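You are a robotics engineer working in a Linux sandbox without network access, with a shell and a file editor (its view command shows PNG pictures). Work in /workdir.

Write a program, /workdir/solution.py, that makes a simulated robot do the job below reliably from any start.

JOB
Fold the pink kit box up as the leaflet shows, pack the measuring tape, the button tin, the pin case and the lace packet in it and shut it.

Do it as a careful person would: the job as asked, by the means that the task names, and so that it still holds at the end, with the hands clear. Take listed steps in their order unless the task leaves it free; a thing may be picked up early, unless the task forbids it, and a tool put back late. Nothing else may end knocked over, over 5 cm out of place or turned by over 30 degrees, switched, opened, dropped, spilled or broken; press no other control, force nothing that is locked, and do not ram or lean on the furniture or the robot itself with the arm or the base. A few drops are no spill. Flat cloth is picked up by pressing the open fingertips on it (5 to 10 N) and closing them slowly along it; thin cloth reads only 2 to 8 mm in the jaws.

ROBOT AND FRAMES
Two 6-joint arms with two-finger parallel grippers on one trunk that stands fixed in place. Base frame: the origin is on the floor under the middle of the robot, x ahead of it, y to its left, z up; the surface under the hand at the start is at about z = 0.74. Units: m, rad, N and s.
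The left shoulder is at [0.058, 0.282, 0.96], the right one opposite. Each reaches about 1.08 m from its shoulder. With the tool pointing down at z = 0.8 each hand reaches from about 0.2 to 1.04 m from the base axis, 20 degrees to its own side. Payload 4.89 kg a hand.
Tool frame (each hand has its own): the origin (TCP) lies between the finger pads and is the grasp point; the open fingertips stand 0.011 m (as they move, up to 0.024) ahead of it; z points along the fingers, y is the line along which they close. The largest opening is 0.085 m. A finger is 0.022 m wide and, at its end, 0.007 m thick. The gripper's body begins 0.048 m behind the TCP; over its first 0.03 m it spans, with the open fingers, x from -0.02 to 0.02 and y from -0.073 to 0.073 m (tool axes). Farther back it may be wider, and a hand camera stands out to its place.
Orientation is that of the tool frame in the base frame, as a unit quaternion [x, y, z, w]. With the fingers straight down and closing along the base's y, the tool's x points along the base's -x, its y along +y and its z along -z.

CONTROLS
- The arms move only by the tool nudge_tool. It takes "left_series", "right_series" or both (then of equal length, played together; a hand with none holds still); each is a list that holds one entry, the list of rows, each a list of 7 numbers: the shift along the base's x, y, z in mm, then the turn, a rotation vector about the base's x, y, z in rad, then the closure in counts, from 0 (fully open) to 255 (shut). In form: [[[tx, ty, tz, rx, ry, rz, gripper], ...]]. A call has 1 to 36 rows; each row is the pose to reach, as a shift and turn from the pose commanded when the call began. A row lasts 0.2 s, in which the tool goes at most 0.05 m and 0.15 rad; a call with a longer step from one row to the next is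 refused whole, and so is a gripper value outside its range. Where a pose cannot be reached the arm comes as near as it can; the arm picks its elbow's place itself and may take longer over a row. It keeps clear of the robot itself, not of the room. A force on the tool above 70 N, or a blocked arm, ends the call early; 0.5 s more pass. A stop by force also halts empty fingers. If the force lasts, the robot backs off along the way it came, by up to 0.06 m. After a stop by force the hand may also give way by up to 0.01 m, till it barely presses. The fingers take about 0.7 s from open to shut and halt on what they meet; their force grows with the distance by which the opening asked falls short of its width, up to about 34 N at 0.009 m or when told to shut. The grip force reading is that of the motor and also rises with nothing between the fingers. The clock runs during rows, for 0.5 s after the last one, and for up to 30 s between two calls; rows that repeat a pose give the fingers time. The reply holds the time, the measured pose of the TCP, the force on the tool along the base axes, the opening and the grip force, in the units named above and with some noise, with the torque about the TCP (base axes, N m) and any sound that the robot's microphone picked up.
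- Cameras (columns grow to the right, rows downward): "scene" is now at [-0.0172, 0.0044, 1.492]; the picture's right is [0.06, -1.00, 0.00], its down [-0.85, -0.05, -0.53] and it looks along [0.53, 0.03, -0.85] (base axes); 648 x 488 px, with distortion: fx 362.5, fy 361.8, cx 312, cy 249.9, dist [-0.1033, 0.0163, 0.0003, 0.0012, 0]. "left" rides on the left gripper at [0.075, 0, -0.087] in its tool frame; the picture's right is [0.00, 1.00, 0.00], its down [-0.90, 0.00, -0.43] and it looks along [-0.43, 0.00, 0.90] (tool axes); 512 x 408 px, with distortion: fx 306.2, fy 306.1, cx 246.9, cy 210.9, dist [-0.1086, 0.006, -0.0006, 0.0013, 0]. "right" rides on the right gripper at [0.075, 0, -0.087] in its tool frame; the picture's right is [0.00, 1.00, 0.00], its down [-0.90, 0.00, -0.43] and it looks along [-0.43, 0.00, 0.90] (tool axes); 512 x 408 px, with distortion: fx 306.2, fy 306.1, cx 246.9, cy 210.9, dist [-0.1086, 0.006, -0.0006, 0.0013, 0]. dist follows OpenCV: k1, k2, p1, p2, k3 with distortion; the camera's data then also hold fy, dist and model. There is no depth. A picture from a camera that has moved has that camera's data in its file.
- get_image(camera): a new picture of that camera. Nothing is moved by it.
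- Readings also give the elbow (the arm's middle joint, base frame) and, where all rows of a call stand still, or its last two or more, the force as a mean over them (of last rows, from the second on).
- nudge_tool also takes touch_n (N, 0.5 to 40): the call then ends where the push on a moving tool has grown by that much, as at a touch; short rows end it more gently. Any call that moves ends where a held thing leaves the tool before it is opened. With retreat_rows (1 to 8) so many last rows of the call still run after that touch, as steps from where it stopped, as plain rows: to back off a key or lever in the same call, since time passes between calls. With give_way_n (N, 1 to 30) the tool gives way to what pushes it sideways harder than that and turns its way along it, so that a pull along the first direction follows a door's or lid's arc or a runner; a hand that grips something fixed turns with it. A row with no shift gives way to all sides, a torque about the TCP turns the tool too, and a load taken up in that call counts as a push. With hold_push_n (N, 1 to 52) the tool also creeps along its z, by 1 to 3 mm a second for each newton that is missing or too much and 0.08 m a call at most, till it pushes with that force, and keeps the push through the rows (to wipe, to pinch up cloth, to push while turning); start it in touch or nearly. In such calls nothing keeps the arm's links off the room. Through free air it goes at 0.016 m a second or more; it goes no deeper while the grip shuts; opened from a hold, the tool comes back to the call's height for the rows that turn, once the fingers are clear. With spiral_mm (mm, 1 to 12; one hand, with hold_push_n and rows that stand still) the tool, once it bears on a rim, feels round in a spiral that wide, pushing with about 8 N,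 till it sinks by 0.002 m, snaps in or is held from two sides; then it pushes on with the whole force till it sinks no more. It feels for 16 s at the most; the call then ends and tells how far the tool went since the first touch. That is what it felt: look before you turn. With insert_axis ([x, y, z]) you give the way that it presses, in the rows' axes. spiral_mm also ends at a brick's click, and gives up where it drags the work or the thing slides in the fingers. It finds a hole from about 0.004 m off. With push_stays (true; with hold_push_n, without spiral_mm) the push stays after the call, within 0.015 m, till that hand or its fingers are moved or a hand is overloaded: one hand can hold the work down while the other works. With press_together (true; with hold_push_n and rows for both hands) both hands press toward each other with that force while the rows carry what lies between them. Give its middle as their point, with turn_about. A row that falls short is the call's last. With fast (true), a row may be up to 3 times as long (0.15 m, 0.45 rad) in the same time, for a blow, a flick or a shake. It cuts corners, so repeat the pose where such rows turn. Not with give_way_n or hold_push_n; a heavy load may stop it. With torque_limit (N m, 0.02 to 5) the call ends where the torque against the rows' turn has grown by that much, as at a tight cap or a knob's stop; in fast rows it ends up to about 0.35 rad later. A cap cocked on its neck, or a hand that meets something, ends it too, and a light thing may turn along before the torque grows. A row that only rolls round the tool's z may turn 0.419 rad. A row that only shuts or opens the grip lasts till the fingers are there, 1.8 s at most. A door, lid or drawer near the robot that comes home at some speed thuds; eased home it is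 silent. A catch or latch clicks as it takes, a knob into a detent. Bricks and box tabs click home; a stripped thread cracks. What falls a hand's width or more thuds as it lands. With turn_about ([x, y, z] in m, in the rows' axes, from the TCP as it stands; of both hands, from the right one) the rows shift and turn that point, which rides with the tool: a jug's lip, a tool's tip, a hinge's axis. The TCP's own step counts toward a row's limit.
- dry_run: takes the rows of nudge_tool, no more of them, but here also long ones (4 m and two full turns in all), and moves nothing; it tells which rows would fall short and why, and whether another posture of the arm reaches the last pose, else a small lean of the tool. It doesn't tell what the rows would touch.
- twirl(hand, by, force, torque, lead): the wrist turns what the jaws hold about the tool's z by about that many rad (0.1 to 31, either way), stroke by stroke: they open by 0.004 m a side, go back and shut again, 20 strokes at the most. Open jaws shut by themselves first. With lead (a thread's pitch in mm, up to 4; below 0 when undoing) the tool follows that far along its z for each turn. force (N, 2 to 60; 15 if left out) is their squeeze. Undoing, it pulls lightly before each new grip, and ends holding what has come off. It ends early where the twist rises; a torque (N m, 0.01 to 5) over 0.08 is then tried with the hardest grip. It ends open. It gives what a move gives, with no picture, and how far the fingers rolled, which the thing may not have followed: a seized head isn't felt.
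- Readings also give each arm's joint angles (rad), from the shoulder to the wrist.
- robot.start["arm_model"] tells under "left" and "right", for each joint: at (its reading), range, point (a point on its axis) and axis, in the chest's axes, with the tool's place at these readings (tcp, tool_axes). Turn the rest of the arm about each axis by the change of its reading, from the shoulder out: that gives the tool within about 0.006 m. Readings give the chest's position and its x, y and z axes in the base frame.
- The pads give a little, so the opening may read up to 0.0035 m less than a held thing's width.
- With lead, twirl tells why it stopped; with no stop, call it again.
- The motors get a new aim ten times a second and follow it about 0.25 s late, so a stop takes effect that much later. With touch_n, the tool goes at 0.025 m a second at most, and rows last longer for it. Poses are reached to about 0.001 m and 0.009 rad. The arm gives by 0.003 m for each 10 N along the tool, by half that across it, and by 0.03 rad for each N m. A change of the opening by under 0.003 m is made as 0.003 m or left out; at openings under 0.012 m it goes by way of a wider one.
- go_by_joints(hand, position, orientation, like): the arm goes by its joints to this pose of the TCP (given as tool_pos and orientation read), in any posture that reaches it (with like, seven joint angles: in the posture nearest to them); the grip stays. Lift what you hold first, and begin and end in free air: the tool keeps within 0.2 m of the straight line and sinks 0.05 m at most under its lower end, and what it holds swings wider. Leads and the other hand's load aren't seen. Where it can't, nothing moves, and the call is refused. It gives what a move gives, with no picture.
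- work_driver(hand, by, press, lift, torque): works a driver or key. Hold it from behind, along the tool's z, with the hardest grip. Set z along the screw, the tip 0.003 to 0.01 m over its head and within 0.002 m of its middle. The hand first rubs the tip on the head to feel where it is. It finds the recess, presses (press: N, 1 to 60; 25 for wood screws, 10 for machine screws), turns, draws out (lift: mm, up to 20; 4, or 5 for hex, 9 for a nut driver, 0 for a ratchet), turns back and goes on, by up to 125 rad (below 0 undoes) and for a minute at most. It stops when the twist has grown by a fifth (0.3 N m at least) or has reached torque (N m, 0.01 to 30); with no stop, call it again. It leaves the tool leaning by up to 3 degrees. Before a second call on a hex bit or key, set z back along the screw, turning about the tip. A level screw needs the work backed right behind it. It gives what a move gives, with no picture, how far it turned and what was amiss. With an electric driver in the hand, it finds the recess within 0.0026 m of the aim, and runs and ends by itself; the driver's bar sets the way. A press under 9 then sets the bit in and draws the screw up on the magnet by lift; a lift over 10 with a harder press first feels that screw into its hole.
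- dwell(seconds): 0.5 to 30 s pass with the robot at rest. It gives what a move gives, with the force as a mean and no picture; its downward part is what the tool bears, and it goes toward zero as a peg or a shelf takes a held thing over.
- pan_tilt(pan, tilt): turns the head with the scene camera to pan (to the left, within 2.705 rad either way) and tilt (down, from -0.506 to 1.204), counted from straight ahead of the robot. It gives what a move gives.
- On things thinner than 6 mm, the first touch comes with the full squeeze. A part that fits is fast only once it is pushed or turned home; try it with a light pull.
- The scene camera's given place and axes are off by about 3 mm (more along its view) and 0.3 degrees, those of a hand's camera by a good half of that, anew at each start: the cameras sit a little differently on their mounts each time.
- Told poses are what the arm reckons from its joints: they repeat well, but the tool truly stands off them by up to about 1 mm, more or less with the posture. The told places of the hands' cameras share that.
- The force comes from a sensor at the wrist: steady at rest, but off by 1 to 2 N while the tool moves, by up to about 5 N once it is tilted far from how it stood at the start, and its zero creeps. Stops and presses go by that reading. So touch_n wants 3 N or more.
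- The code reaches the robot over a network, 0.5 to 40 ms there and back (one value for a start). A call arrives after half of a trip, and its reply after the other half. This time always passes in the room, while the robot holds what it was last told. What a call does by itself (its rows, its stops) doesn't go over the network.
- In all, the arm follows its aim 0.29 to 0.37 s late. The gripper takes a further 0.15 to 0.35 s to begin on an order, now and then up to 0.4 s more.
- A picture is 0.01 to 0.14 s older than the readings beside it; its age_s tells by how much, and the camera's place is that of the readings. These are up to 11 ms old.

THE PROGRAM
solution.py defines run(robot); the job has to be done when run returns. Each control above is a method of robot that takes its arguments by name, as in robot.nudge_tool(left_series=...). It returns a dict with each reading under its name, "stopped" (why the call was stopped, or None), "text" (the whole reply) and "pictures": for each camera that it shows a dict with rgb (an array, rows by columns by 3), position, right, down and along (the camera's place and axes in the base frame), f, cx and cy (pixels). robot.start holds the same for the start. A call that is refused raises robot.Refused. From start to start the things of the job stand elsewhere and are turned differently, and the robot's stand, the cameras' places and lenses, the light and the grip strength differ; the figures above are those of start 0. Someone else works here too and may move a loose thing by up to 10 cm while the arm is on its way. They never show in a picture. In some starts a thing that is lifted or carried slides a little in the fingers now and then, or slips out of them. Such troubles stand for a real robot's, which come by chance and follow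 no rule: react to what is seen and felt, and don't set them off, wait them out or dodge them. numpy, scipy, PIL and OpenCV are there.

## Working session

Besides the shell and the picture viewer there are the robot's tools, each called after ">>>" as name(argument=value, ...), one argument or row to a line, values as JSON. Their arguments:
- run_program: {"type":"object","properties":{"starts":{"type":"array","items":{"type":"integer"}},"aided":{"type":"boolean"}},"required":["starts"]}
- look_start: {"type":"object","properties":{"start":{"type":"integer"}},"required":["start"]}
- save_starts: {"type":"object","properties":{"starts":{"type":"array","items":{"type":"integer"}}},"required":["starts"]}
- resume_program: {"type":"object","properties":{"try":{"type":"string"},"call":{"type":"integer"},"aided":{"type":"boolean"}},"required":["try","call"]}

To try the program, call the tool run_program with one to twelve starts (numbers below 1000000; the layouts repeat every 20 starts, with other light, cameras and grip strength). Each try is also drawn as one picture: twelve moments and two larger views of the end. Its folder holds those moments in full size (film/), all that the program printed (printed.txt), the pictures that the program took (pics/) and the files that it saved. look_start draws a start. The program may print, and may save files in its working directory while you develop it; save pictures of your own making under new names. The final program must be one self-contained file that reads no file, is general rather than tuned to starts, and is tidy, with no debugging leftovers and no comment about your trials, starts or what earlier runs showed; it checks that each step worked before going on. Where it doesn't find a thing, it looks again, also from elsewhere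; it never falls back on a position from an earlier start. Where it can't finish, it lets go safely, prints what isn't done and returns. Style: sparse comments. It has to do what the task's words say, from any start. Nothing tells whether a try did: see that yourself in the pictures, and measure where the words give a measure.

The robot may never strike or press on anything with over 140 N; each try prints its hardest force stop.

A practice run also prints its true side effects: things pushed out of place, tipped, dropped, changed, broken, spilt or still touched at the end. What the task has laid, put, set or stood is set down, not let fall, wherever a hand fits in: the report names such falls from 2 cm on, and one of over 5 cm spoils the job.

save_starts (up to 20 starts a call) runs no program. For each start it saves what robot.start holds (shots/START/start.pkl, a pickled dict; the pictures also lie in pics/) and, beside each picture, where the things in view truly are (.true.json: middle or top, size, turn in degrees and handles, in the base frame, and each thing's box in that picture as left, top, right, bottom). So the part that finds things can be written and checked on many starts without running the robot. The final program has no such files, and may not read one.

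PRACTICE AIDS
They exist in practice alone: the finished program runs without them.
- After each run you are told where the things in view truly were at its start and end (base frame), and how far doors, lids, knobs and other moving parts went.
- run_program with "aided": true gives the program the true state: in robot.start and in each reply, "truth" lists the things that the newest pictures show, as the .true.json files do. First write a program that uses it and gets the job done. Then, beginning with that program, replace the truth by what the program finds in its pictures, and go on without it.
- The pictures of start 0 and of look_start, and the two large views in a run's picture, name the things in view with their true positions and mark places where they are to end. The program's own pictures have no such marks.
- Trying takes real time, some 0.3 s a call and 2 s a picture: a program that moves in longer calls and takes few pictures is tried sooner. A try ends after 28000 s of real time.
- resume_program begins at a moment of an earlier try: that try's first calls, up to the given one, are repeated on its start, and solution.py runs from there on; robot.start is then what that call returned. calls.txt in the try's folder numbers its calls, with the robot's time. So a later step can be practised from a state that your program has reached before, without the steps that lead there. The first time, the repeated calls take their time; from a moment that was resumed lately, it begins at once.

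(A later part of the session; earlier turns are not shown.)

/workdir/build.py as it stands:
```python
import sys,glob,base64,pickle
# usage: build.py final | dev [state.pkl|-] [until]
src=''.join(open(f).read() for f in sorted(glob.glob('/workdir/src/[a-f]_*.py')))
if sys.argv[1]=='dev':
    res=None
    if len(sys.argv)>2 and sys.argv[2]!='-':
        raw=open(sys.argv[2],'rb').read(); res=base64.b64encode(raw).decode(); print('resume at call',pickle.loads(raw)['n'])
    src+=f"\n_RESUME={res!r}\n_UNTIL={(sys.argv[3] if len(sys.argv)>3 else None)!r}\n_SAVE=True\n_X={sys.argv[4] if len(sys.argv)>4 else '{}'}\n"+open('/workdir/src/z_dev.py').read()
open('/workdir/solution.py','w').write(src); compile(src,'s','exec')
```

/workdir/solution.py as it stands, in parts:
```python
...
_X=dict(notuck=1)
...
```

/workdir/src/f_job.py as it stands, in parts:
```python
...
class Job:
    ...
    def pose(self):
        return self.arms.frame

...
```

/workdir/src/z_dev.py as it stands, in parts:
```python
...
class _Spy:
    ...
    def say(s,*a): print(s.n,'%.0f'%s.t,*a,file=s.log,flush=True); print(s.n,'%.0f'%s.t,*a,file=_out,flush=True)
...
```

```bash
cd /workdir && d=$(ls -d runs/* | tail -1); sed -n 19,62p $d/moves.txt | sed -E 's/ (wt|fw|iw|nfe|ffe|ns|fs)=[0-9]+//g' | cut -c1-190
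```

```text
251 505.5 tuck_flap l[-0.3 57.  38.9] F[ 0.7 -0.2  0.5] o66.9 bw=89 l=82 nbe=90 fbe=90 f=58 nwg=94 fwg=95
252 506.6 tuck_flap l[-0.1 56.7 32.7] F[-1.8 -0.7  7.1] o68.4 bw=88 l=88 nbe=90 fbe=90 f=37 nwg=94 fwg=95
253 508.2 tuck_flap l[  0.  188.7 140. ] F[-0.3  0.4 -1.8] o66.5 l=46 f=45 fwg=95 nwg=94 bw=49 fbe=87 nbe=87
254 511.5 withdraw l[ -1.6 290.3 233.4] F[ 0.2 -0.7 -1.1] o85.1 r[   2.3 -290.4  225.9] F[-0.1  0.3  0.2] o85.1 f=45 l=46 nwg=94 fwg=95 bw=49 nbe=87
255 513.8 shut_lid l[ 51.2   0.2 288.7] F[ 0.8 -0.7 -1. ] o85.1 f=45 fwg=95 l=46 nwg=94 fbe=87
256 514 PRINT shut lid: not right yet
257 516.1 withdraw l[ -2.6 289.8 239.8] F[ 0.4 -0.9 -1.3] o85.1 r[   2.2 -290.2  239.4] F[ 0.2  0.4 -0.4] o85.1 f=45 l=46 nwg=94 fwg=95 bw=49 nbe=87
258 519.4 look l[ 50.8  59.8 289.4] F[ 0.8 -0.3 -0.5] o85.1 f=45 fwg=95 l=46 nwg=94 fbe=87 bw=49 nbe=87
259 519 see True 182 [529.1 146.5  -0.4] [ 0.1 -0.5 -0.4] nbe=80/87 fbe=81/87 f*=8/45 bw*=50/49 l*=43/46
260 522.0 bring_lid_over l[ -0.1 243.1  69.1] F[-0.3  0.7 -1.3] o66.5 l=46 bw=49 nwg=94 fwg=95 nbe=87 fbe=87 f=45
261 525.3 bring_lid_over r[  0.1 -89.   68.9] F[-0.7  1.7 -0.1] o0.0 l=46 bw=49 nwg=94 fwg=95 nbe=87
262 527.2 bring_lid_over r[ -0.2 -82.4  48.7] F[-4.3  0.4 19.1] o0.0 l=46 bw=49 nwg=94 fwg=95 nbe=87
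263 529.6 bring_lid_over l[ -0.2 139.3  62.9] F[-0.   0.6 -1.8] o66.5 rF[-4.   0.2 19.1]@[ -0.1 -82.4  48.7] l=46 bw=52 nbe=87 fbe=87 nwg=94 fwg=95
264 531.9 bring_lid_over l[ 0.  57.6 65.7] F[ 1.1  2.1 -1.9] o66.9 rF[-4.1 -0.3 19. ]@[ -0.  -82.6  48.6] l=61 bw=87 f=46 nbe=89 fbe=89 nwg=94 fwg=95
265 533.0 tuck_flap r[   0.3 -124.2  101. ] F[-0.1  1.6 -0.9] o0.0 l=62 bw=85 f=46 nbe=89 fbe=89 nwg=94 fwg=95
266 534.5 tuck_flap l[ 0.1 57.6 60.7] F[0.7 1.  0.2] o66.9 r[ -0.9 -97.5 113.3] F[-0.   1.5 -0.1] o0.0 f=46 l=67 bw=84 nbe=89 fbe=89 nwg=94 fwg=95
267 535.8 tuck_flap l[-0.1 57.7 58.1] F[ 0.3  0.2 -1.7] o66.5 r[ -0.  -91.9  95.7] F[-0.2  2.   0.1] o0.0 f=55 bw=84 l=70 nbe=89 fbe=89 nwg=94 fwg=95
268 537.0 tuck_flap l[ 0.1 57.6 55.7] F[ 0.1  0.9 -1.1] o66.5 r[ -0.2 -85.8  83.6] F[0.2 1.  0.4] o0.0 f=72 bw=85 l=71 nbe=89 fbe=89 nwg=94 fwg=95
269 538.1 tuck_flap l[ 0.1 57.9 56.2] F[-0.3  2.5 -0.6] o66.5 r[ -0.2 -76.8  79.3] F[-0.2 -0.6  0.1] o0.0 f=91 bw=84 l=71 nbe=89 fbe=89 nwg=94 fwg=95
270 540.1 tuck_flap l[-0.1 57.8 53.1] F[-0.7  3.1  0.9] o66.9 r[ -0.2 -70.7  71.9] F[ 0.1 -0.7  0. ] o0.0 f=104 bw=85 l=73 nbe=89 fbe=89 nwg=94 fwg=95
271 541.2 tuck_flap l[ 0.2 57.2 49.2] F[-0.2  0.8  2.7] o67.3 r[ -0.3 -72.1  64.1] F[ 0.1 -0.4 -0.1] o0.0 f=104 bw=85 l=76 nbe=89 fbe=89 nwg=93 fwg=94
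272 542.1 tuck_flap l[ 0.4 57.5 47. ] F[-0.1  0.8  2.4] o67.3 r[ -0.1 -75.   58.3] F[ 0.4 -0.1  0. ] o0.0 f=99 bw=86 l=78 nbe=89 fbe=89 nwg=93 fwg=94
273 543 ! ['stopped in row 1 (left hand): the held thing left the tool; the commanded pose is now the measured one']
273 543.4 tuck_flap l[ 0.3 57.  41.5] F[-0.2  0.9 -0.7] o67.3 r[ -0.6 -77.7  56.3] F[0.3 2.  0. ] o0.0 f=92 bw=86 l=82 nbe=89 fbe=89 nwg=93 fwg=94
274 544.3 tuck_flap l[ 0.4 57.1 41.5] F[-0.5  1.1  1.7] o67.3 r[  0.4 -78.7  56.3] F[-0.   1.6 -0.3] o0.0 f=92 bw=86 l=82 nbe=89 fbe=89 nwg=93 fwg=94
275 545.6 tuck_flap l[ 0.6 56.9 39.3] F[-0.9 -0.3  2.8] o67.6 r[ -0.  -99.6  64.2] F[-0.   2.1 -0.2] o0.0 bw=87 f=91 l=84 nbe=89 fbe=89 nwg=93 fwg=94
276 547 ! ['stopped in row 3 (left hand): the held thing left the tool; the commanded pose is now the measured one']
276 547.0 tuck_flap l[ 0.1 57.2 29.9] F[ 1.1 -0.2 -0.4] o66.9 r[  0.3 -99.5  79.7] F[-0.3  2.3 -0.3] o0.0 bw=87 l=93 nbe=89 fbe=89 f=86 nwg=93 fwg=94
277 547.9 tuck_flap l[ 0.1 57.2 29.7] F[ 0.  -0.4  1.1] o66.9 r[ -0.2 -99.6  83.8] F[-0.2  1.7 -0.5] o0.0 bw=87 l=93 nbe=89 fbe=89 f=86 nwg=93 fwg=94
278 549.6 tuck_flap l[ -0.5 188.4 139.3] F[-0.   0.6 -1.7] o66.1 r[  -0.3 -149.5  113.9] F[-0.   2.  -0.5] o0.0 f=86 bw=87 nbe=89 fbe=89 l=93 nwg=93 fwg=94
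279 552.9 withdraw l[ -1.1 289.8 232.4] F[ 0.4 -1.1 -1.5] o85.1 r[   1.7 -290.   225.1] F[ 0.1  0.2 -0.2] o85.1 bw=87 nbe=89 f=86 fbe=89 l=93 nwg=93
280 555.2 shut_lid l[ 51.4  -0.4 287.7] F[ 0.7 -1.2  0. ] o85.1 l=93 fwg=94 f=86 fbe=89 bw=87
282 557.1 look l[-59.1   0.1 148.2] F[ 1.2 -1.1 -0.5] o85.1 l=93 nwg=93 nbe=89 f=86 bw=87 fwg=94
283 557 see True 150 [530.4 148.8  -0.3] [ 0.4 -0.2 -0.3] nbe=80/89 f*=51/86 bw*=86/87 l*=94/93
283 557 PRINT The box is folded, packed and shut.
284 559.6 withdraw l[ -1.2 290.  238.5] F[ 0.6 -0.7 -0.9] o85.1 r[   1.2 -289.8  239. ] F[0.1 0.5 0.1] o85.1 bw=87 f=86 nbe=89 fbe=89 l=93
```

```bash
cd /workdir && cat >> src/z_dev.py <<'EOF'
_survey=_Job.survey
def _sv(self):
    _survey(self)
    if _X.get('fuzz'):
        g=np.random.default_rng(int(abs(self.pose[0])*1000)%100000)
        top={'first side':14,'second side':12,'back ears':6,'front ears':12,'front wall':20,'near wing':13,'far wing':9,'flap':13,'raise lid':8,'shut lid':17,'measuring tape':8,'lace packet':8}
        _X['stop']={k:[int(g.integers(2,n+1))] for k,n in top.items()}; self.robot.say(_X['stop'])
_Job.survey=_sv
EOF
python build.py dev - none "dict(fuzz=1)"
```

```text
(no output)
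```

>>> run_program(
  starts=[75,81,83,88],
  aided=true,
)

```text
start 75: the program ran to its end; ended at 824 s after 443 calls; force stops 0; side effects: none; picture: runs/070_start75/film.png
truly, at the start (base frame, m): pink kit box middle [0.516, 0.093, 0.741], turned -26.0 degrees; measuring tape middle [0.442, -0.189, 0.752], turned -68.0 degrees; pink kit box inside top [0.517, 0.094, 0.743], turned -26.0 degrees; button tin middle [0.521, -0.189, 0.754], turned -96.0 degrees; pin case middle [0.595, -0.181, 0.753], turned -84.0 degrees; lace packet middle [0.669, -0.181, 0.752], turned -91.0 degrees; box leaflet middle [0.844, 0.156, 0.873], turned -88.0 degrees; pink kit box right lid wing middle [0.703, 0.234, 0.741], turned to 0.0 degrees (shut 90.0, open 0.0); pink kit box right back ear middle [0.666, 0.136, 0.741], turned to 0.0 degrees (shut 90.0, open 0.0); pink kit box lid middle [0.607, 0.278, 0.741], turned to 0.0 degrees (shut 90.0, open 0.0); pink kit box back wall middle [0.563, 0.188, 0.741], turned to -0.0 degrees (shut 90.0, open 0.0); folded yellow t-shirt middle [0.712, -0.494, 0.771], turned -89.0 degrees; pink kit box right side middle [0.62, 0.042, 0.741], turned to 0.0 degrees (shut 90.0, open 0.0); pink kit box lid flap middle [0.65, 0.364, 0.741], turned to 0.0 degrees (shut 90.0, open 0.0); folded yellow t-shirt middle [0.722, -0.49, 0.75], turned -91.0 degrees; pink kit box left lid wing middle [0.514, 0.327, 0.741], turned to 0.0 degrees (shut 90.0, open 0.0)
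truly, at the end (base frame, m): pink kit box middle [0.512, 0.095, 0.741], turned -3.0 degrees; measuring tape middle [0.565, 0.121, 0.751], turned -32.0 degrees; pink kit box inside top [0.512, 0.096, 0.743], turned -3.0 degrees; button tin middle [0.497, 0.157, 0.767], turned -70.0 degrees; pin case middle [0.548, 0.052, 0.752], turned -90.0 degrees; lace packet middle [0.475, 0.069, 0.751], turned -93.0 degrees; pink kit box wall top middle [0.509, 0.016, 0.79], turned to 88.4 degrees (shut 90.0, open 0.0); pink kit box lid flap middle [0.524, 0.367, 0.833], turned to 58.2 degrees (shut 90.0, open 0.0); pink kit box front wall middle [0.509, 0.013, 0.766], turned to 89.4 degrees (shut 90.0, open 0.0); pink kit box inner wall middle [0.509, 0.02, 0.766], turned to 90.7 degrees (shut 90.0, open 0.0); pink kit box right front ear middle [0.571, 0.014, 0.766], turned to 89.6 degrees (shut 90.0, open 0.0); pink kit box left front ear middle [0.447, 0.019, 0.766], turned to 89.6 degrees (shut 90.0, open 0.0); pink kit box right side middle [0.604, 0.091, 0.766], turned to 89.5 degrees (shut 90.0, open 0.0); pink kit box left side middle [0.421, 0.099, 0.766], turned to 89.8 degrees (shut 90.0, open 0.0); notions tray middle [0.557, -0.185, 0.745], turned -88.0 degrees; thumb nut middle [0.657, 0.663, 0.75], turned -90.0 degrees
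truly, parts that move: pink kit box right lid wing turns from 90 (shut) to 0 (open) degrees: 0 at the start, 0 to 165 on the way, 95.1 at the end; pink kit box right back ear turns from 90 (shut) to 0 (open) degrees: 0 at the start, -25.6 to 157.3 on the way, 85.9 at the end; pink kit box lid turns from 90 (shut) to 0 (open) degrees: 0 at the start, -1.3 to 8.7 on the way, -1.3 at the end; pink kit box back wall turns from 90 (shut) to 0 (open) degrees: -0 at the start, -0.2 to 80.8 on the way, 22.2 at the end; pink kit box right side turns from 90 (shut) to 0 (open) degrees: 0 at the start, 0 to 145.4 on the way, 89.5 at the end; pink kit box lid flap turns from 90 (shut) to 0 (open) degrees: 0 at the start, 0 to 116.9 on the way, 58.2 at the end; pink kit box left lid wing turns from 90 (shut) to 0 (open) degrees: 0 at the start, 0 to 169.4 on the way, 97.8 at the end; pink kit box left back ear turns from 90 (shut) to 0 (open) degrees: 0 at the start, -47.3 to 159.6 on the way, 86.7 at the end
first side: dev stop
back ears: dev stop
front ears: dev stop
near wing: dev stop
far wing: dev stop
flap: dev stop
raise lid: dev stop
measuring tape: stopped in row 7 (right hand): the held thing left the tool; the commanded pose is now the measured one
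measuring tape: dev stop
lace packet: dev stop
shut lid: dev stop
shut lid: the box didn't come along
shut lid: the box didn't come along
shut lid: the box didn't come along
shut lid: the box didn't come along
shut lid: the box didn't come along
Stopped: shut lid keeps going wrong. Not done: shut lid.

start 81: the program ran to its end; ended at 855 s after 454 calls; force stops 0; side effects: none; picture: runs/070_start81/film.png
truly, at the start (base frame, m): pink kit box middle [0.393, 0.154, 0.741], turned 17.0 degrees; measuring tape middle [0.358, -0.151, 0.752], turned -69.0 degrees; pink kit box inside top [0.393, 0.156, 0.743], turned 17.0 degrees; button tin middle [0.437, -0.153, 0.754], turned -97.0 degrees; pin case middle [0.511, -0.146, 0.753], turned -85.0 degrees; lace packet middle [0.585, -0.147, 0.752], turned -92.0 degrees; box leaflet middle [0.697, 0.197, 0.873], turned -75.0 degrees; pink kit box right side middle [0.504, 0.188, 0.741], turned to 0.0 degrees (shut 90.0, open 0.0); pink kit box right front ear middle [0.536, 0.085, 0.741], turned to -0.0 degrees (shut 90.0, open 0.0); pink kit box right back ear middle [0.473, 0.289, 0.741], turned to 0.0 degrees (shut 90.0, open 0.0); notions tray middle [0.473, -0.149, 0.745], turned -89.0 degrees; folded yellow t-shirt middle [0.612, -0.445, 0.771], turned -89.0 degrees; pink kit box front wall middle [0.425, 0.053, 0.741], turned to -0.0 degrees (shut 90.0, open 0.0); pink kit box wall top middle [0.433, 0.027, 0.741], turned to -0.0 degrees (shut 90.0, open 0.0); folded yellow t-shirt middle [0.622, -0.441, 0.75], turned -91.0 degrees; pink kit box inner wall middle [0.441, 0.001, 0.741], turned to -0.0 degrees (shut 90.0, open 0.0)
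truly, at the end (base frame, m): pink kit box middle [0.427, 0.102, 0.741], turned 0.0 degrees; pink kit box inside top [0.427, 0.103, 0.743], turned 0.0 degrees; notions tray middle [0.473, -0.149, 0.745], turned -89.0 degrees; pink kit box wall top middle [0.427, 0.023, 0.79], turned to 86.6 degrees (shut 90.0, open 0.0); pink kit box back wall middle [0.427, 0.184, 0.766], turned to 87.5 degrees (shut 90.0, open 0.0); pink kit box front wall middle [0.427, 0.02, 0.766], turned to 89.4 degrees (shut 90.0, open 0.0); pink kit box inner wall middle [0.427, 0.027, 0.766], turned to 92.5 degrees (shut 90.0, open 0.0); pink kit box lid flap middle [0.427, 0.031, 0.766], turned to 85.7 degrees (shut 90.0, open 0.0); pink kit box left front ear middle [0.365, 0.023, 0.766], turned to 89.6 degrees (shut 90.0, open 0.0); pink kit box left back ear middle [0.362, 0.18, 0.766], turned to 89.4 degrees (shut 90.0, open 0.0); box leaflet middle [0.697, 0.197, 0.873], turned -75.0 degrees; pink kit box lid middle [0.427, 0.109, 0.788], turned to 93.9 degrees (shut 90.0, open 0.0); pink kit box right lid wing middle [0.513, 0.106, 0.769], turned to 94.6 degrees (shut 90.0, open 0.0); folded yellow t-shirt middle [0.612, -0.445, 0.771], turned -89.0 degrees; pink kit box right side middle [0.519, 0.102, 0.766], turned to 89.5 degrees (shut 90.0, open 0.0); folded yellow t-shirt middle [0.622, -0.441, 0.75], turned -91.0 degrees
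truly, parts that move: pink kit box right side turns from 90 (shut) to 0 (open) degrees: 0 at the start, 0 to 147.3 on the way, 89.5 at the end; pink kit box right front ear turns from 90 (shut) to 0 (open) degrees: -0 at the start, -30.1 to 154.1 on the way, 89.6 at the end; pink kit box right back ear turns from 90 (shut) to 0 (open) degrees: 0 at the start, -30.1 to 156 on the way, 89.4 at the end; pink kit box front wall turns from 90 (shut) to 0 (open) degrees: -0 at the start, -0 to 90 on the way, 89.4 at the end; pink kit box wall top turns from 90 (shut) to 0 (open) degrees: -0 at the start, -0 to 96.9 on the way, 86.6 at the end; pink kit box inner wall turns from 90 (shut) to 0 (open) degrees: -0 at the start, -0 to 107.7 on the way, 92.5 at the end; pink kit box right lid wing turns from 90 (shut) to 0 (open) degrees: 0 at the start, 0 to 166.1 on the way, 94.6 at the end; pink kit box lid turns from 90 (shut) to 0 (open) degrees: -0 at the start, -0.3 to 93.9 on the way, 93.9 at the end
first side: dev stop
second side: dev stop
back ears: dev stop
front ears: dev stop
front wall: dev stop
front wall: not right yet
near wing: dev stop
far wing: dev stop
flap: dev stop
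flap: the box isn't where it was
raise lid: dev stop
measuring tape: dev stop
lace packet: dev stop
shut lid: dev stop
shut lid: the box can't be made out
The box is folded, packed and shut.

start 83: the program ran to its end; ended at 739 s after 386 calls; force stops 0; side effects: none; picture: runs/070_start83/film.png
truly, at the start (base frame, m): pink kit box middle [0.458, 0.141, 0.741], turned -8.0 degrees; measuring tape middle [0.609, -0.17, 0.752], turned 117.0 degrees; pink kit box inside top [0.459, 0.142, 0.743], turned -8.0 degrees; button tin middle [0.53, -0.177, 0.754], turned 89.0 degrees; pin case middle [0.457, -0.191, 0.753], turned 101.0 degrees; lace packet middle [0.384, -0.198, 0.752], turned 94.0 degrees; pink kit box right side middle [0.573, 0.124, 0.741], turned to 0.0 degrees (shut 90.0, open 0.0); pink kit box right back ear middle [0.588, 0.228, 0.741], turned to 0.0 degrees (shut 90.0, open 0.0); pink kit box right front ear middle [0.557, 0.017, 0.741], turned to -0.0 degrees (shut 90.0, open 0.0); pink kit box right lid wing middle [0.593, 0.332, 0.741], turned to 0.0 degrees (shut 90.0, open 0.0); notions tray middle [0.495, -0.185, 0.745], turned 97.0 degrees; pink kit box back wall middle [0.474, 0.245, 0.741], turned to -0.0 degrees (shut 90.0, open 0.0); box leaflet middle [0.878, 0.008, 0.873], turned -75.0 degrees; pink kit box lid middle [0.488, 0.345, 0.741], turned to 0.0 degrees (shut 90.0, open 0.0); pink kit box front wall middle [0.443, 0.036, 0.741], turned to -0.0 degrees (shut 90.0, open 0.0); folded yellow t-shirt middle [0.662, -0.495, 0.771], turned -89.0 degrees
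truly, at the end (base frame, m): pink kit box middle [0.468, 0.146, 0.741], turned -10.0 degrees; pink kit box inside top [0.468, 0.148, 0.743], turned -10.0 degrees; notions tray middle [0.495, -0.185, 0.745], turned 97.0 degrees; pink kit box wall top middle [0.454, 0.069, 0.79], turned to 88.8 degrees (shut 90.0, open 0.0); pink kit box left back ear middle [0.417, 0.234, 0.766], turned to 89.4 degrees (shut 90.0, open 0.0); pink kit box back wall middle [0.482, 0.228, 0.766], turned to 87.5 degrees (shut 90.0, open 0.0); pink kit box front wall middle [0.454, 0.066, 0.766], turned to 89.4 degrees (shut 90.0, open 0.0); pink kit box inner wall middle [0.455, 0.073, 0.766], turned to 90.3 degrees (shut 90.0, open 0.0); pink kit box lid flap middle [0.456, 0.077, 0.766], turned to 85.8 degrees (shut 90.0, open 0.0); pink kit box left front ear middle [0.393, 0.079, 0.766], turned to 89.6 degrees (shut 90.0, open 0.0); thumb nut middle [0.64, 0.617, 0.75], turned -90.0 degrees; pink kit box lid middle [0.469, 0.153, 0.788], turned to 93.9 degrees (shut 90.0, open 0.0); thumb nut middle [0.607, 0.663, 0.75], turned -90.0 degrees; pink kit box left lid wing middle [0.384, 0.165, 0.769], turned to 94.4 degrees (shut 90.0, open 0.0); pink kit box left side middle [0.377, 0.162, 0.766], turned to 89.7 degrees (shut 90.0, open 0.0); pink kit box right side middle [0.558, 0.131, 0.766], turned to 89.5 degrees (shut 90.0, open 0.0)
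truly, parts that move: pink kit box right side turns from 90 (shut) to 0 (open) degrees: 0 at the start, 0 to 146.4 on the way, 89.5 at the end; pink kit box right back ear turns from 90 (shut) to 0 (open) degrees: 0 at the start, -27.9 to 158.1 on the way, 89.4 at the end; pink kit box right front ear turns from 90 (shut) to 0 (open) degrees: -0 at the start, -27.9 to 154.5 on the way, 89.6 at the end; pink kit box right lid wing turns from 90 (shut) to 0 (open) degrees: 0 at the start, 0 to 165.3 on the way, 94.4 at the end; pink kit box back wall turns from 90 (shut) to 0 (open) degrees: -0 at the start, -0.2 to 90.5 on the way, 87.5 at the end; pink kit box lid turns from 90 (shut) to 0 (open) degrees: 0 at the start, -0.2 to 93.9 on the way, 93.9 at the end; pink kit box front wall turns from 90 (shut) to 0 (open) degrees: -0 at the start, -0 to 90.5 on the way, 89.4 at the end; pink kit box lid flap turns from 90 (shut) to 0 (open) degrees: 0 at the start, 0 to 105.3 on the way, 85.8 at the end
first side: dev stop
back ears: dev stop
front ears: dev stop
front wall: dev stop
near wing: dev stop
far wing: dev stop
flap: dev stop
flap: the box isn't where it was
raise lid: dev stop
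measuring tape: dev stop
lace packet: dev stop
shut lid: dev stop
The box is folded, packed and shut.

start 88: the program ran to its end; ended at 800 s after 417 calls; force stops 0; side effects: none; picture: runs/070_start88/film.png
truly, at the start (base frame, m): pink kit box middle [0.33, 0.087, 0.741], turned 9.0 degrees; measuring tape middle [0.295, -0.192, 0.752], turned -72.0 degrees; pink kit box inside top [0.329, 0.089, 0.743], turned 9.0 degrees; button tin middle [0.374, -0.198, 0.754], turned -100.0 degrees; pin case middle [0.448, -0.196, 0.753], turned -88.0 degrees; lace packet middle [0.522, -0.201, 0.752], turned -95.0 degrees; box leaflet middle [0.739, 0.104, 0.873], turned -106.0 degrees; folded yellow t-shirt middle [0.562, -0.495, 0.771], turned -89.0 degrees; pink kit box right side middle [0.444, 0.104, 0.741], turned to 0.0 degrees (shut 90.0, open 0.0); folded yellow t-shirt middle [0.572, -0.491, 0.75], turned -91.0 degrees; pink kit box right front ear middle [0.46, -0.002, 0.741], turned to -0.0 degrees (shut 90.0, open 0.0); pink kit box right back ear middle [0.428, 0.208, 0.741], turned to 0.0 degrees (shut 90.0, open 0.0); notions tray middle [0.41, -0.196, 0.745], turned -92.0 degrees; yellow t-shirt middle [0.845, -0.497, 0.78], its own corners (two of the hem, then the upper outer ends) [[0.829, -0.543, 0.749], [0.833, -0.478, 0.749], [0.828, -0.411, 0.749], [0.886, -0.558, 0.749]], the middle of its top edge [0.838, -0.456, 0.782], 19% lying open; finishing basket middle [0.843, -0.495, 0.777], turned -90.0 degrees; pink kit box front wall middle [0.345, -0.018, 0.741], turned to -0.0 degrees (shut 90.0, open 0.0)
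truly, at the end (base frame, m): pink kit box inside top [0.457, 0.108, 0.743], turned -13.0 degrees; notions tray middle [0.41, -0.196, 0.745], turned -92.0 degrees; pink kit box wall top middle [0.44, 0.029, 0.79], turned to 88.1 degrees (shut 90.0, open 0.0); pink kit box back wall middle [0.474, 0.187, 0.766], turned to 87.4 degrees (shut 90.0, open 0.0); pink kit box front wall middle [0.439, 0.026, 0.766], turned to 89.4 degrees (shut 90.0, open 0.0); pink kit box inner wall middle [0.44, 0.033, 0.766], turned to 91.0 degrees (shut 90.0, open 0.0); pink kit box lid flap middle [0.441, 0.037, 0.769], turned to 86.6 degrees (shut 90.0, open 0.0); thumb nut middle [0.54, 0.617, 0.75], turned -90.0 degrees; pink kit box lid middle [0.458, 0.113, 0.789], turned to 93.0 degrees (shut 90.0, open 0.0); crank grip middle [0.598, 0.625, 0.762], turned -90.0 degrees; pink kit box left lid wing middle [0.374, 0.128, 0.77], turned to 94.9 degrees (shut 90.0, open 0.0); pink kit box left side middle [0.367, 0.126, 0.766], turned to 90.6 degrees (shut 90.0, open 0.0); pink kit box right side middle [0.546, 0.086, 0.766], turned to 89.3 degrees (shut 90.0, open 0.0); pink kit box right lid wing middle [0.541, 0.091, 0.77], turned to 94.9 degrees (shut 90.0, open 0.0); thumb nut middle [0.507, 0.663, 0.75], turned -90.0 degrees; winding cone middle [0.658, 0.637, 0.786], turned -90.0 degrees
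truly, parts that move: pink kit box right side turns from 90 (shut) to 0 (open) degrees: 0 at the start, 0 to 145.5 on the way, 89.3 at the end; pink kit box right front ear turns from 90 (shut) to 0 (open) degrees: -0 at the start, -26.1 to 154.3 on the way, 89.6 at the end; pink kit box right back ear turns from 90 (shut) to 0 (open) degrees: 0 at the start, -26 to 155 on the way, 89.4 at the end; pink kit box front wall turns from 90 (shut) to 0 (open) degrees: -0 at the start, -0 to 92.2 on the way, 89.4 at the end; pink kit box right lid wing turns from 90 (shut) to 0 (open) degrees: 0 at the start, 0 to 165.4 on the way, 94.9 at the end; pink kit box lid flap turns from 90 (shut) to 0 (open) degrees: 0 at the start, 0 to 118.3 on the way, 86.6 at the end; pink kit box lid turns from 90 (shut) to 0 (open) degrees: 0 at the start, -0.2 to 93 on the way, 93 at the end; pink kit box back wall turns from 90 (shut) to 0 (open) degrees: -0 at the start, -0.2 to 90.5 on the way, 87.4 at the end
first side: dev stop
second side: dev stop
back ears: dev stop
front ears: dev stop
front wall: dev stop
near wing: dev stop
far wing: dev stop
flap: dev stop
raise lid: dev stop
measuring tape: dev stop
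lace packet: dev stop
shut lid: dev stop
shut lid: the box can't be made out
shut lid: the box can't be made out
shut lid: the box can't be made out
shut lid: the box can't be made out
shut lid: the box can't be made out
Stopped: shut lid keeps going wrong. Not done: shut lid.
```

```bash
cd /workdir && for s in 75 88 81; do echo "--- $s"; sed -n '/== shut lid/,$p' runs/070_start$s/dev.txt | cut -c1-170 | head -16; done; echo; grep -n "tin\|tape\|lace" runs/070_start75/dev.txt | cut -c1-170; sed -n '/== shut lid/,$p' runs/070_start75/moves.txt | sed -E 's/ (wt|fw|iw|nfe|ffe|ns|fs)=[0-9]+//g' | cut -c1-170 | head -24
```

```text
--- 75
340 653 == shut lid real 819
343 659 see True 222 [518.7 111.8  -1.2] [-0.3 -0.2 -0.2] nbe=80/87
347 671 DEV STOP in bring_lid_over
347 671 PRINT shut lid: dev stop
351 680 see True 44 [523.6 253.3  -1.8] [  4.6 141.3  -0.8] nbe=80/87 nwg=104/98 f*=15/58 bw*=59/27 l*=44/-1
353 683 see True 41 [520.9 281.4   2.9] [  1.9 169.4   3.9] nwg=104/98 f=15/58 l=46/-1
355 684 see True 61 [523.6 277.1  -1.2] [  4.6 165.1  -0.2] nwg=104/98 f=15/58 l=46/-1
358 689 see True 38 [516.2 277.   11.8] [ -2.8 165.   12.8] nwg=104/98 f=15/58 l=48/-1
366 703 see False 4 [522. 184.   0.] [ 3. 72.  1.] nbe=80/87 nwg=104/98 f=15/58 bw=59/22 l=48/-1
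368 706 see True 81 [549.7 298.  -13.6] [ 30.7 186.  -12.6] nwg=103/98 f=15/58 l=55/-1
370 708 see True 40 [514.9 279.4   5. ] [ -4.1 167.4   6. ] nwg=103/98 f=15/58 l=47/-1
372 709 see True 53 [517.8 282.8   3.7] [ -1.2 170.8   4.7] nwg=103/98 f=15/58 l=47/-1
372 709 PRINT shut lid: the box didn't come along
375 714 see True 50 [522.3 284.3  -1.2] [  3.3 172.3  -0.2] nwg=103/98 f=15/58 l=48/-1
378 719 see True 68 [515.  269.5   6.1] [ -4.  157.5   7.1] nwg=103/98 f=15/58 l=49/-1
386 733 see True 33 [516.4 286.8   8.1] [ -2.6 174.8   9.1] nbe=80/87 nwg=103/98 f=15/58 bw=54/22 l=49/-1
--- 88
331 668 == shut lid real 838
334 674 see True 193 [456.3 105.7 -12.5] [0.3 0.7 0.5]
351 704 DEV STOP in tuck_flap
351 704 PRINT shut lid: dev stop
355 711 see True 73 [451.1  43.2 -12.6] [ -5.9 -62.8   0.4] fbe=83/89 fs=101/89 nbe=84/90 f*=114/87 bw*=39/87 l*=44/93
357 713 see True 44 [441.2  -1.9 -11.9] [ -15.8 -107.9    1.1] fbe=83/89 fs=101/89 f=114/87 l=44/93
359 714 see True 96 [466.1 113.2 -12.7] [9.1 7.2 0.3] fbe=83/89 fs=101/89 f=114/87 l=44/93
359 714 PRINT shut lid: the box can't be made out
362 720 see True 126 [463.4 104.4 -12.6] [ 6.4 -1.6  0.4] fbe=83/89 fs=101/89 bw=43/87 l=46/93
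365 724 see True 30 [446.8  27.6 -12.9] [-10.2 -78.4   0.1] fbe=83/89 fs=101/89 bw=43/87 l=46/93
367 726 see True 87 [460.   85.5 -12.5] [  3.  -20.5   0.5] fbe=83/89 fs=101/89 f=114/87 l=45/93
369 727 see True 43 [446.7  25.7 -12.3] [-10.3 -80.3   0.7] fbe=83/89 fs=101/89 f=114/87 bw=41/87 l=45/93
369 727 PRINT shut lid: the box can't be made out
372 732 see True 79 [456.9  73.6 -12.6] [ -0.1 -32.4   0.4] fbe=83/89 fs=101/89 f=114/87 l=45/93
374 733 see True 37 [442.4   9.2 -12.6] [-14.6 -96.8   0.4] fbe=83/89 fs=101/89 f=114/87 bw=40/87 l=45/93
376 735 see True 53 [445.7  22.2 -13.2] [-11.3 -83.8  -0.2] fbe=83/89 fs=101/89 f=114/87 l=44/93
--- 81
396 766 == shut lid real 959
399 772 see True 207 [426.  101.4   0. ] [0.  0.4 0. ] nbe=78/85
413 798 DEV STOP in tuck_flap
413 798 PRINT shut lid: dev stop
417 804 see True 28 [424.7  44.8  -1.7] [ -2.3 -55.2  -1.7] nbe=78/89 fbe=81/89 f*=110/92 bw*=33/86 l*=43/81
419 806 see False 12 [424.7  44.8  -1.7] [ -2.3 -55.2  -1.7] fbe=81/89 f=110/92 bw=33/86 l=43/81
421 808 see True 193 [427.5 101.3  -0.2] [ 0.5  1.3 -0.2] nbe=78/89 fbe=81/89 fs=84/90 bw=33/86 l=41/81
423 810 see False 12 [427.5 101.3  -0.2] [ 0.5  1.3 -0.2] nbe=78/89 fbe=81/89 fs=84/90 f=110/92 bw=33/86 l=41/81
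425 812 see True 64 [436.1  83.9  23.4] [  9.1 -16.1  23.4] nbe=78/89 fbe=80/89 f=110/92 bw=37/86 l=46/81
425 812 PRINT shut lid: the box can't be made out
428 816 see True 50 [427.4 100.6  -0.1] [ 0.4  0.6 -0.1] nbe=78/89 fbe=80/89 f=110/92 bw=37/86 l=46/81
431 820 see True 50 [426.5 100.9  -0.1] [-0.5  0.9 -0.1] nbe=78/89 fbe=80/89 f=110/92 bw=37/86 l=46/81
453 853 see True 100 [427.5 102.2  -0.2] [ 0.5  0.2 -0.2] nbe=78/89 f*=86/86 bw*=86/88 l*=109/94
453 853 PRINT The box is folded, packed and shut.

3:12 22 {'first side': [7], 'second side': [12], 'back ears': [3], 'front ears': [12], 'front wall': [17], 'near wing': [12], 'far wing': [6], 'flap': [3], 'raise lid': [
71:248 498 == measuring tape real 650
72:253 507 item measuring tape box [ -69.7 -297.8] z 13.9 tilt 2 w 50 err [0.9 2.1 1.9] yaw -45 true tilt 0 0.3s
75:259 518 PRINT measuring tape: stopped in row 7 (right hand): the held thing left the tool; the commanded pose is now the measured one
78:264 530 PRINT measuring tape: dev stop
80:272 543 item measuring tape box [35.5 37.1] z 13.7 tilt 12 w 50 err [0.6 2.8 2.7] yaw 13 true tilt 0 0.3s
82:283 561 item measuring tape box [35.8 39.5] z 13.5 tilt 12 w 50 err [0.9 2.1 2.5] yaw 9 true tilt 0 0.3s
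83:283 561 == button tin real 711
84:288 568 item button tin box [   9.9 -298.2] z 15.3 tilt 2 w 48 err [0.8 2.1 1.3] yaw 80 true tilt 0 0.3s
86:299 587 item button tin box [-34.5  41.3] z 12.8 tilt 8 w 48 err [ 0.7  3.4 -0.2] yaw -0 true tilt 0 0.4s
91:315 612 == lace packet real 771
92:320 618 item lace packet box [ 157.5 -286.2] z 11.9 tilt 0 w 42 err [ 0.6  2.9 -0.1] yaw 0 true tilt 0 0.3s
94:321 620 PRINT lace packet: dev stop
96:329 633 item lace packet box [ 158.  -286.7] z 12.2 tilt 0 w 42 err [0.7 2.4 0.2] yaw 0 true tilt 0 0.3s
98:340 653 item lace packet box [-35.3 -24. ] z 9.1 tilt 1 w 42 err [ 0.1  3.3 -1.9] yaw 0 true tilt 0 0.3s
340 653 == shut lid real 819
341 656.7 withdraw l[ -6.1 289.8 239.1] F[-0.4  0.6 -0.3] o85.2 r[   5.7 -290.3  238.7] F[0.2 0.  0.1] o85.2 f=58 l=-0 nwg=98 fwg=95 bw=28 nbe=87
342 658.9 look l[ 50.7  59.6 287.9] F[-0.3  1.8 -0.1] o85.2 fwg=95 fbe=86 f=58 l=-0 nwg=98 bw=28 nbe=87
343 659 see True 222 [518.7 111.8  -1.2] [-0.3 -0.2 -0.2] nbe=80/87
344 662.1 bring_lid_over l[ -0.1 328.2  49.8] F[-0.4  1.6 -0.5] o66.0 f=58 l=-0 nwg=98 fwg=95 bw=28 fbe=86 nbe=87
345 665.3 bring_lid_over r[ -0.1 -88.7  68.6] F[-0.1  0.9  0.4] o0.0 f=58 l=-0 nwg=98
346 667.2 bring_lid_over r[ -0.1 -82.2  49.8] F[-4.5 -0.5 19.1] o0.0 f=58 l=-0 nwg=98
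347 671.0 bring_lid_over l[ -0.2 112.1 149. ] F[-0.1  2.7 -0.2] o66.0 rF[-3.8 -1.1 18.4]@[  0.1 -82.3  49.6] l=9 f=58 nwg=98 fwg=95
347 671 DEV STOP in bring_lid_over
347 671 PRINT shut lid: dev stop
348 674.0 withdraw l[ -6.1 290.2 232.1] F[-0.   1.1 -0.2] o85.2 rF[-5.1 -1.  21.3]@[  0.3 -82.4  49.3] f=58 nbe=87 fbe=86
349 678.1 withdraw l[ -6.2 290.2 239.2] F[ 0.1  1.  -0.5] o85.2 r[   4.4 -289.4  216.8] F[ 0.1  0.7 -0.2] o85.2 f=58 l=-1 nwg=98 fwg=95 bw=27
350 680.4 look l[ 51.1  59.9 287.3] F[-0.4  1.8 -0.6] o85.2 fwg=95 fbe=86 l=-1 f=58 nwg=98 bw=27 nbe=87
351 680 see True 44 [523.6 253.3  -1.8] [  4.6 141.3  -0.8] nbe=80/87 nwg=104/98 f*=15/58 bw*=59/27 l*=44/-1
352 682.6 look l[ 51.7  60.7 288.2] F[ 0.1  1.2 -0.2] o85.2 f=58 fwg=95 l=-1 nwg=98 fbe=86
353 683 see True 41 [520.9 281.4   2.9] [  1.9 169.4   3.9] nwg=104/98 f=15/58 l=46/-1
354 684.0 look l[ 51.3  60.1 288.2] F[ 0.   0.9 -0.6] o85.2 f=58 fwg=95 l=-1 nwg=98
355 684 see True 61 [523.6 277.1  -1.2] [  4.6 165.1  -0.2] nwg=104/98 f=15/58 l=46/-1
356 686.6 withdraw l[ -6.4 290.3 239.6] F[-0.3  1.1 -0.5] o85.2 r[   6.6 -289.8  239.6] F[ 0.2  0.4 -0.3] o85.2 f=58
357 688.9 look l[ 51.   30.1 237.4] F[-0.2  1.9 -0.3] o85.2 f=58 fwg=95 l=-1 nwg=98 fbe=86
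358 689 see True 38 [516.2 277.   11.8] [ -2.8 165.   12.8] nwg=104/98 f=15/58 l=48/-1
359 691.1 make_room l[ 51.9 250.  237.8] F[ 0.4  1.5 -0.4] o85.2 r[  0.1 -77.2 161.7] F[-0.1 -0.3  0.2] o44.4 l=-1 fbe=86 fwg=95 bw=27 nbe=87 nwg=98 f=58
360 692.6 make_room r[  0.5 -77.5  18.4] F[-0.1  0.6  0.7] o44.4 bw=22 fbe=86 nbe=87 l=-1 fwg=95 nwg=98
361 694.3 make_room r[  0.4 -77.6  18.2] F[0.2 0.2 0.2] o0.0 bw=22 fbe=86 nbe=87 l=-1 fwg=95 nwg=98
```

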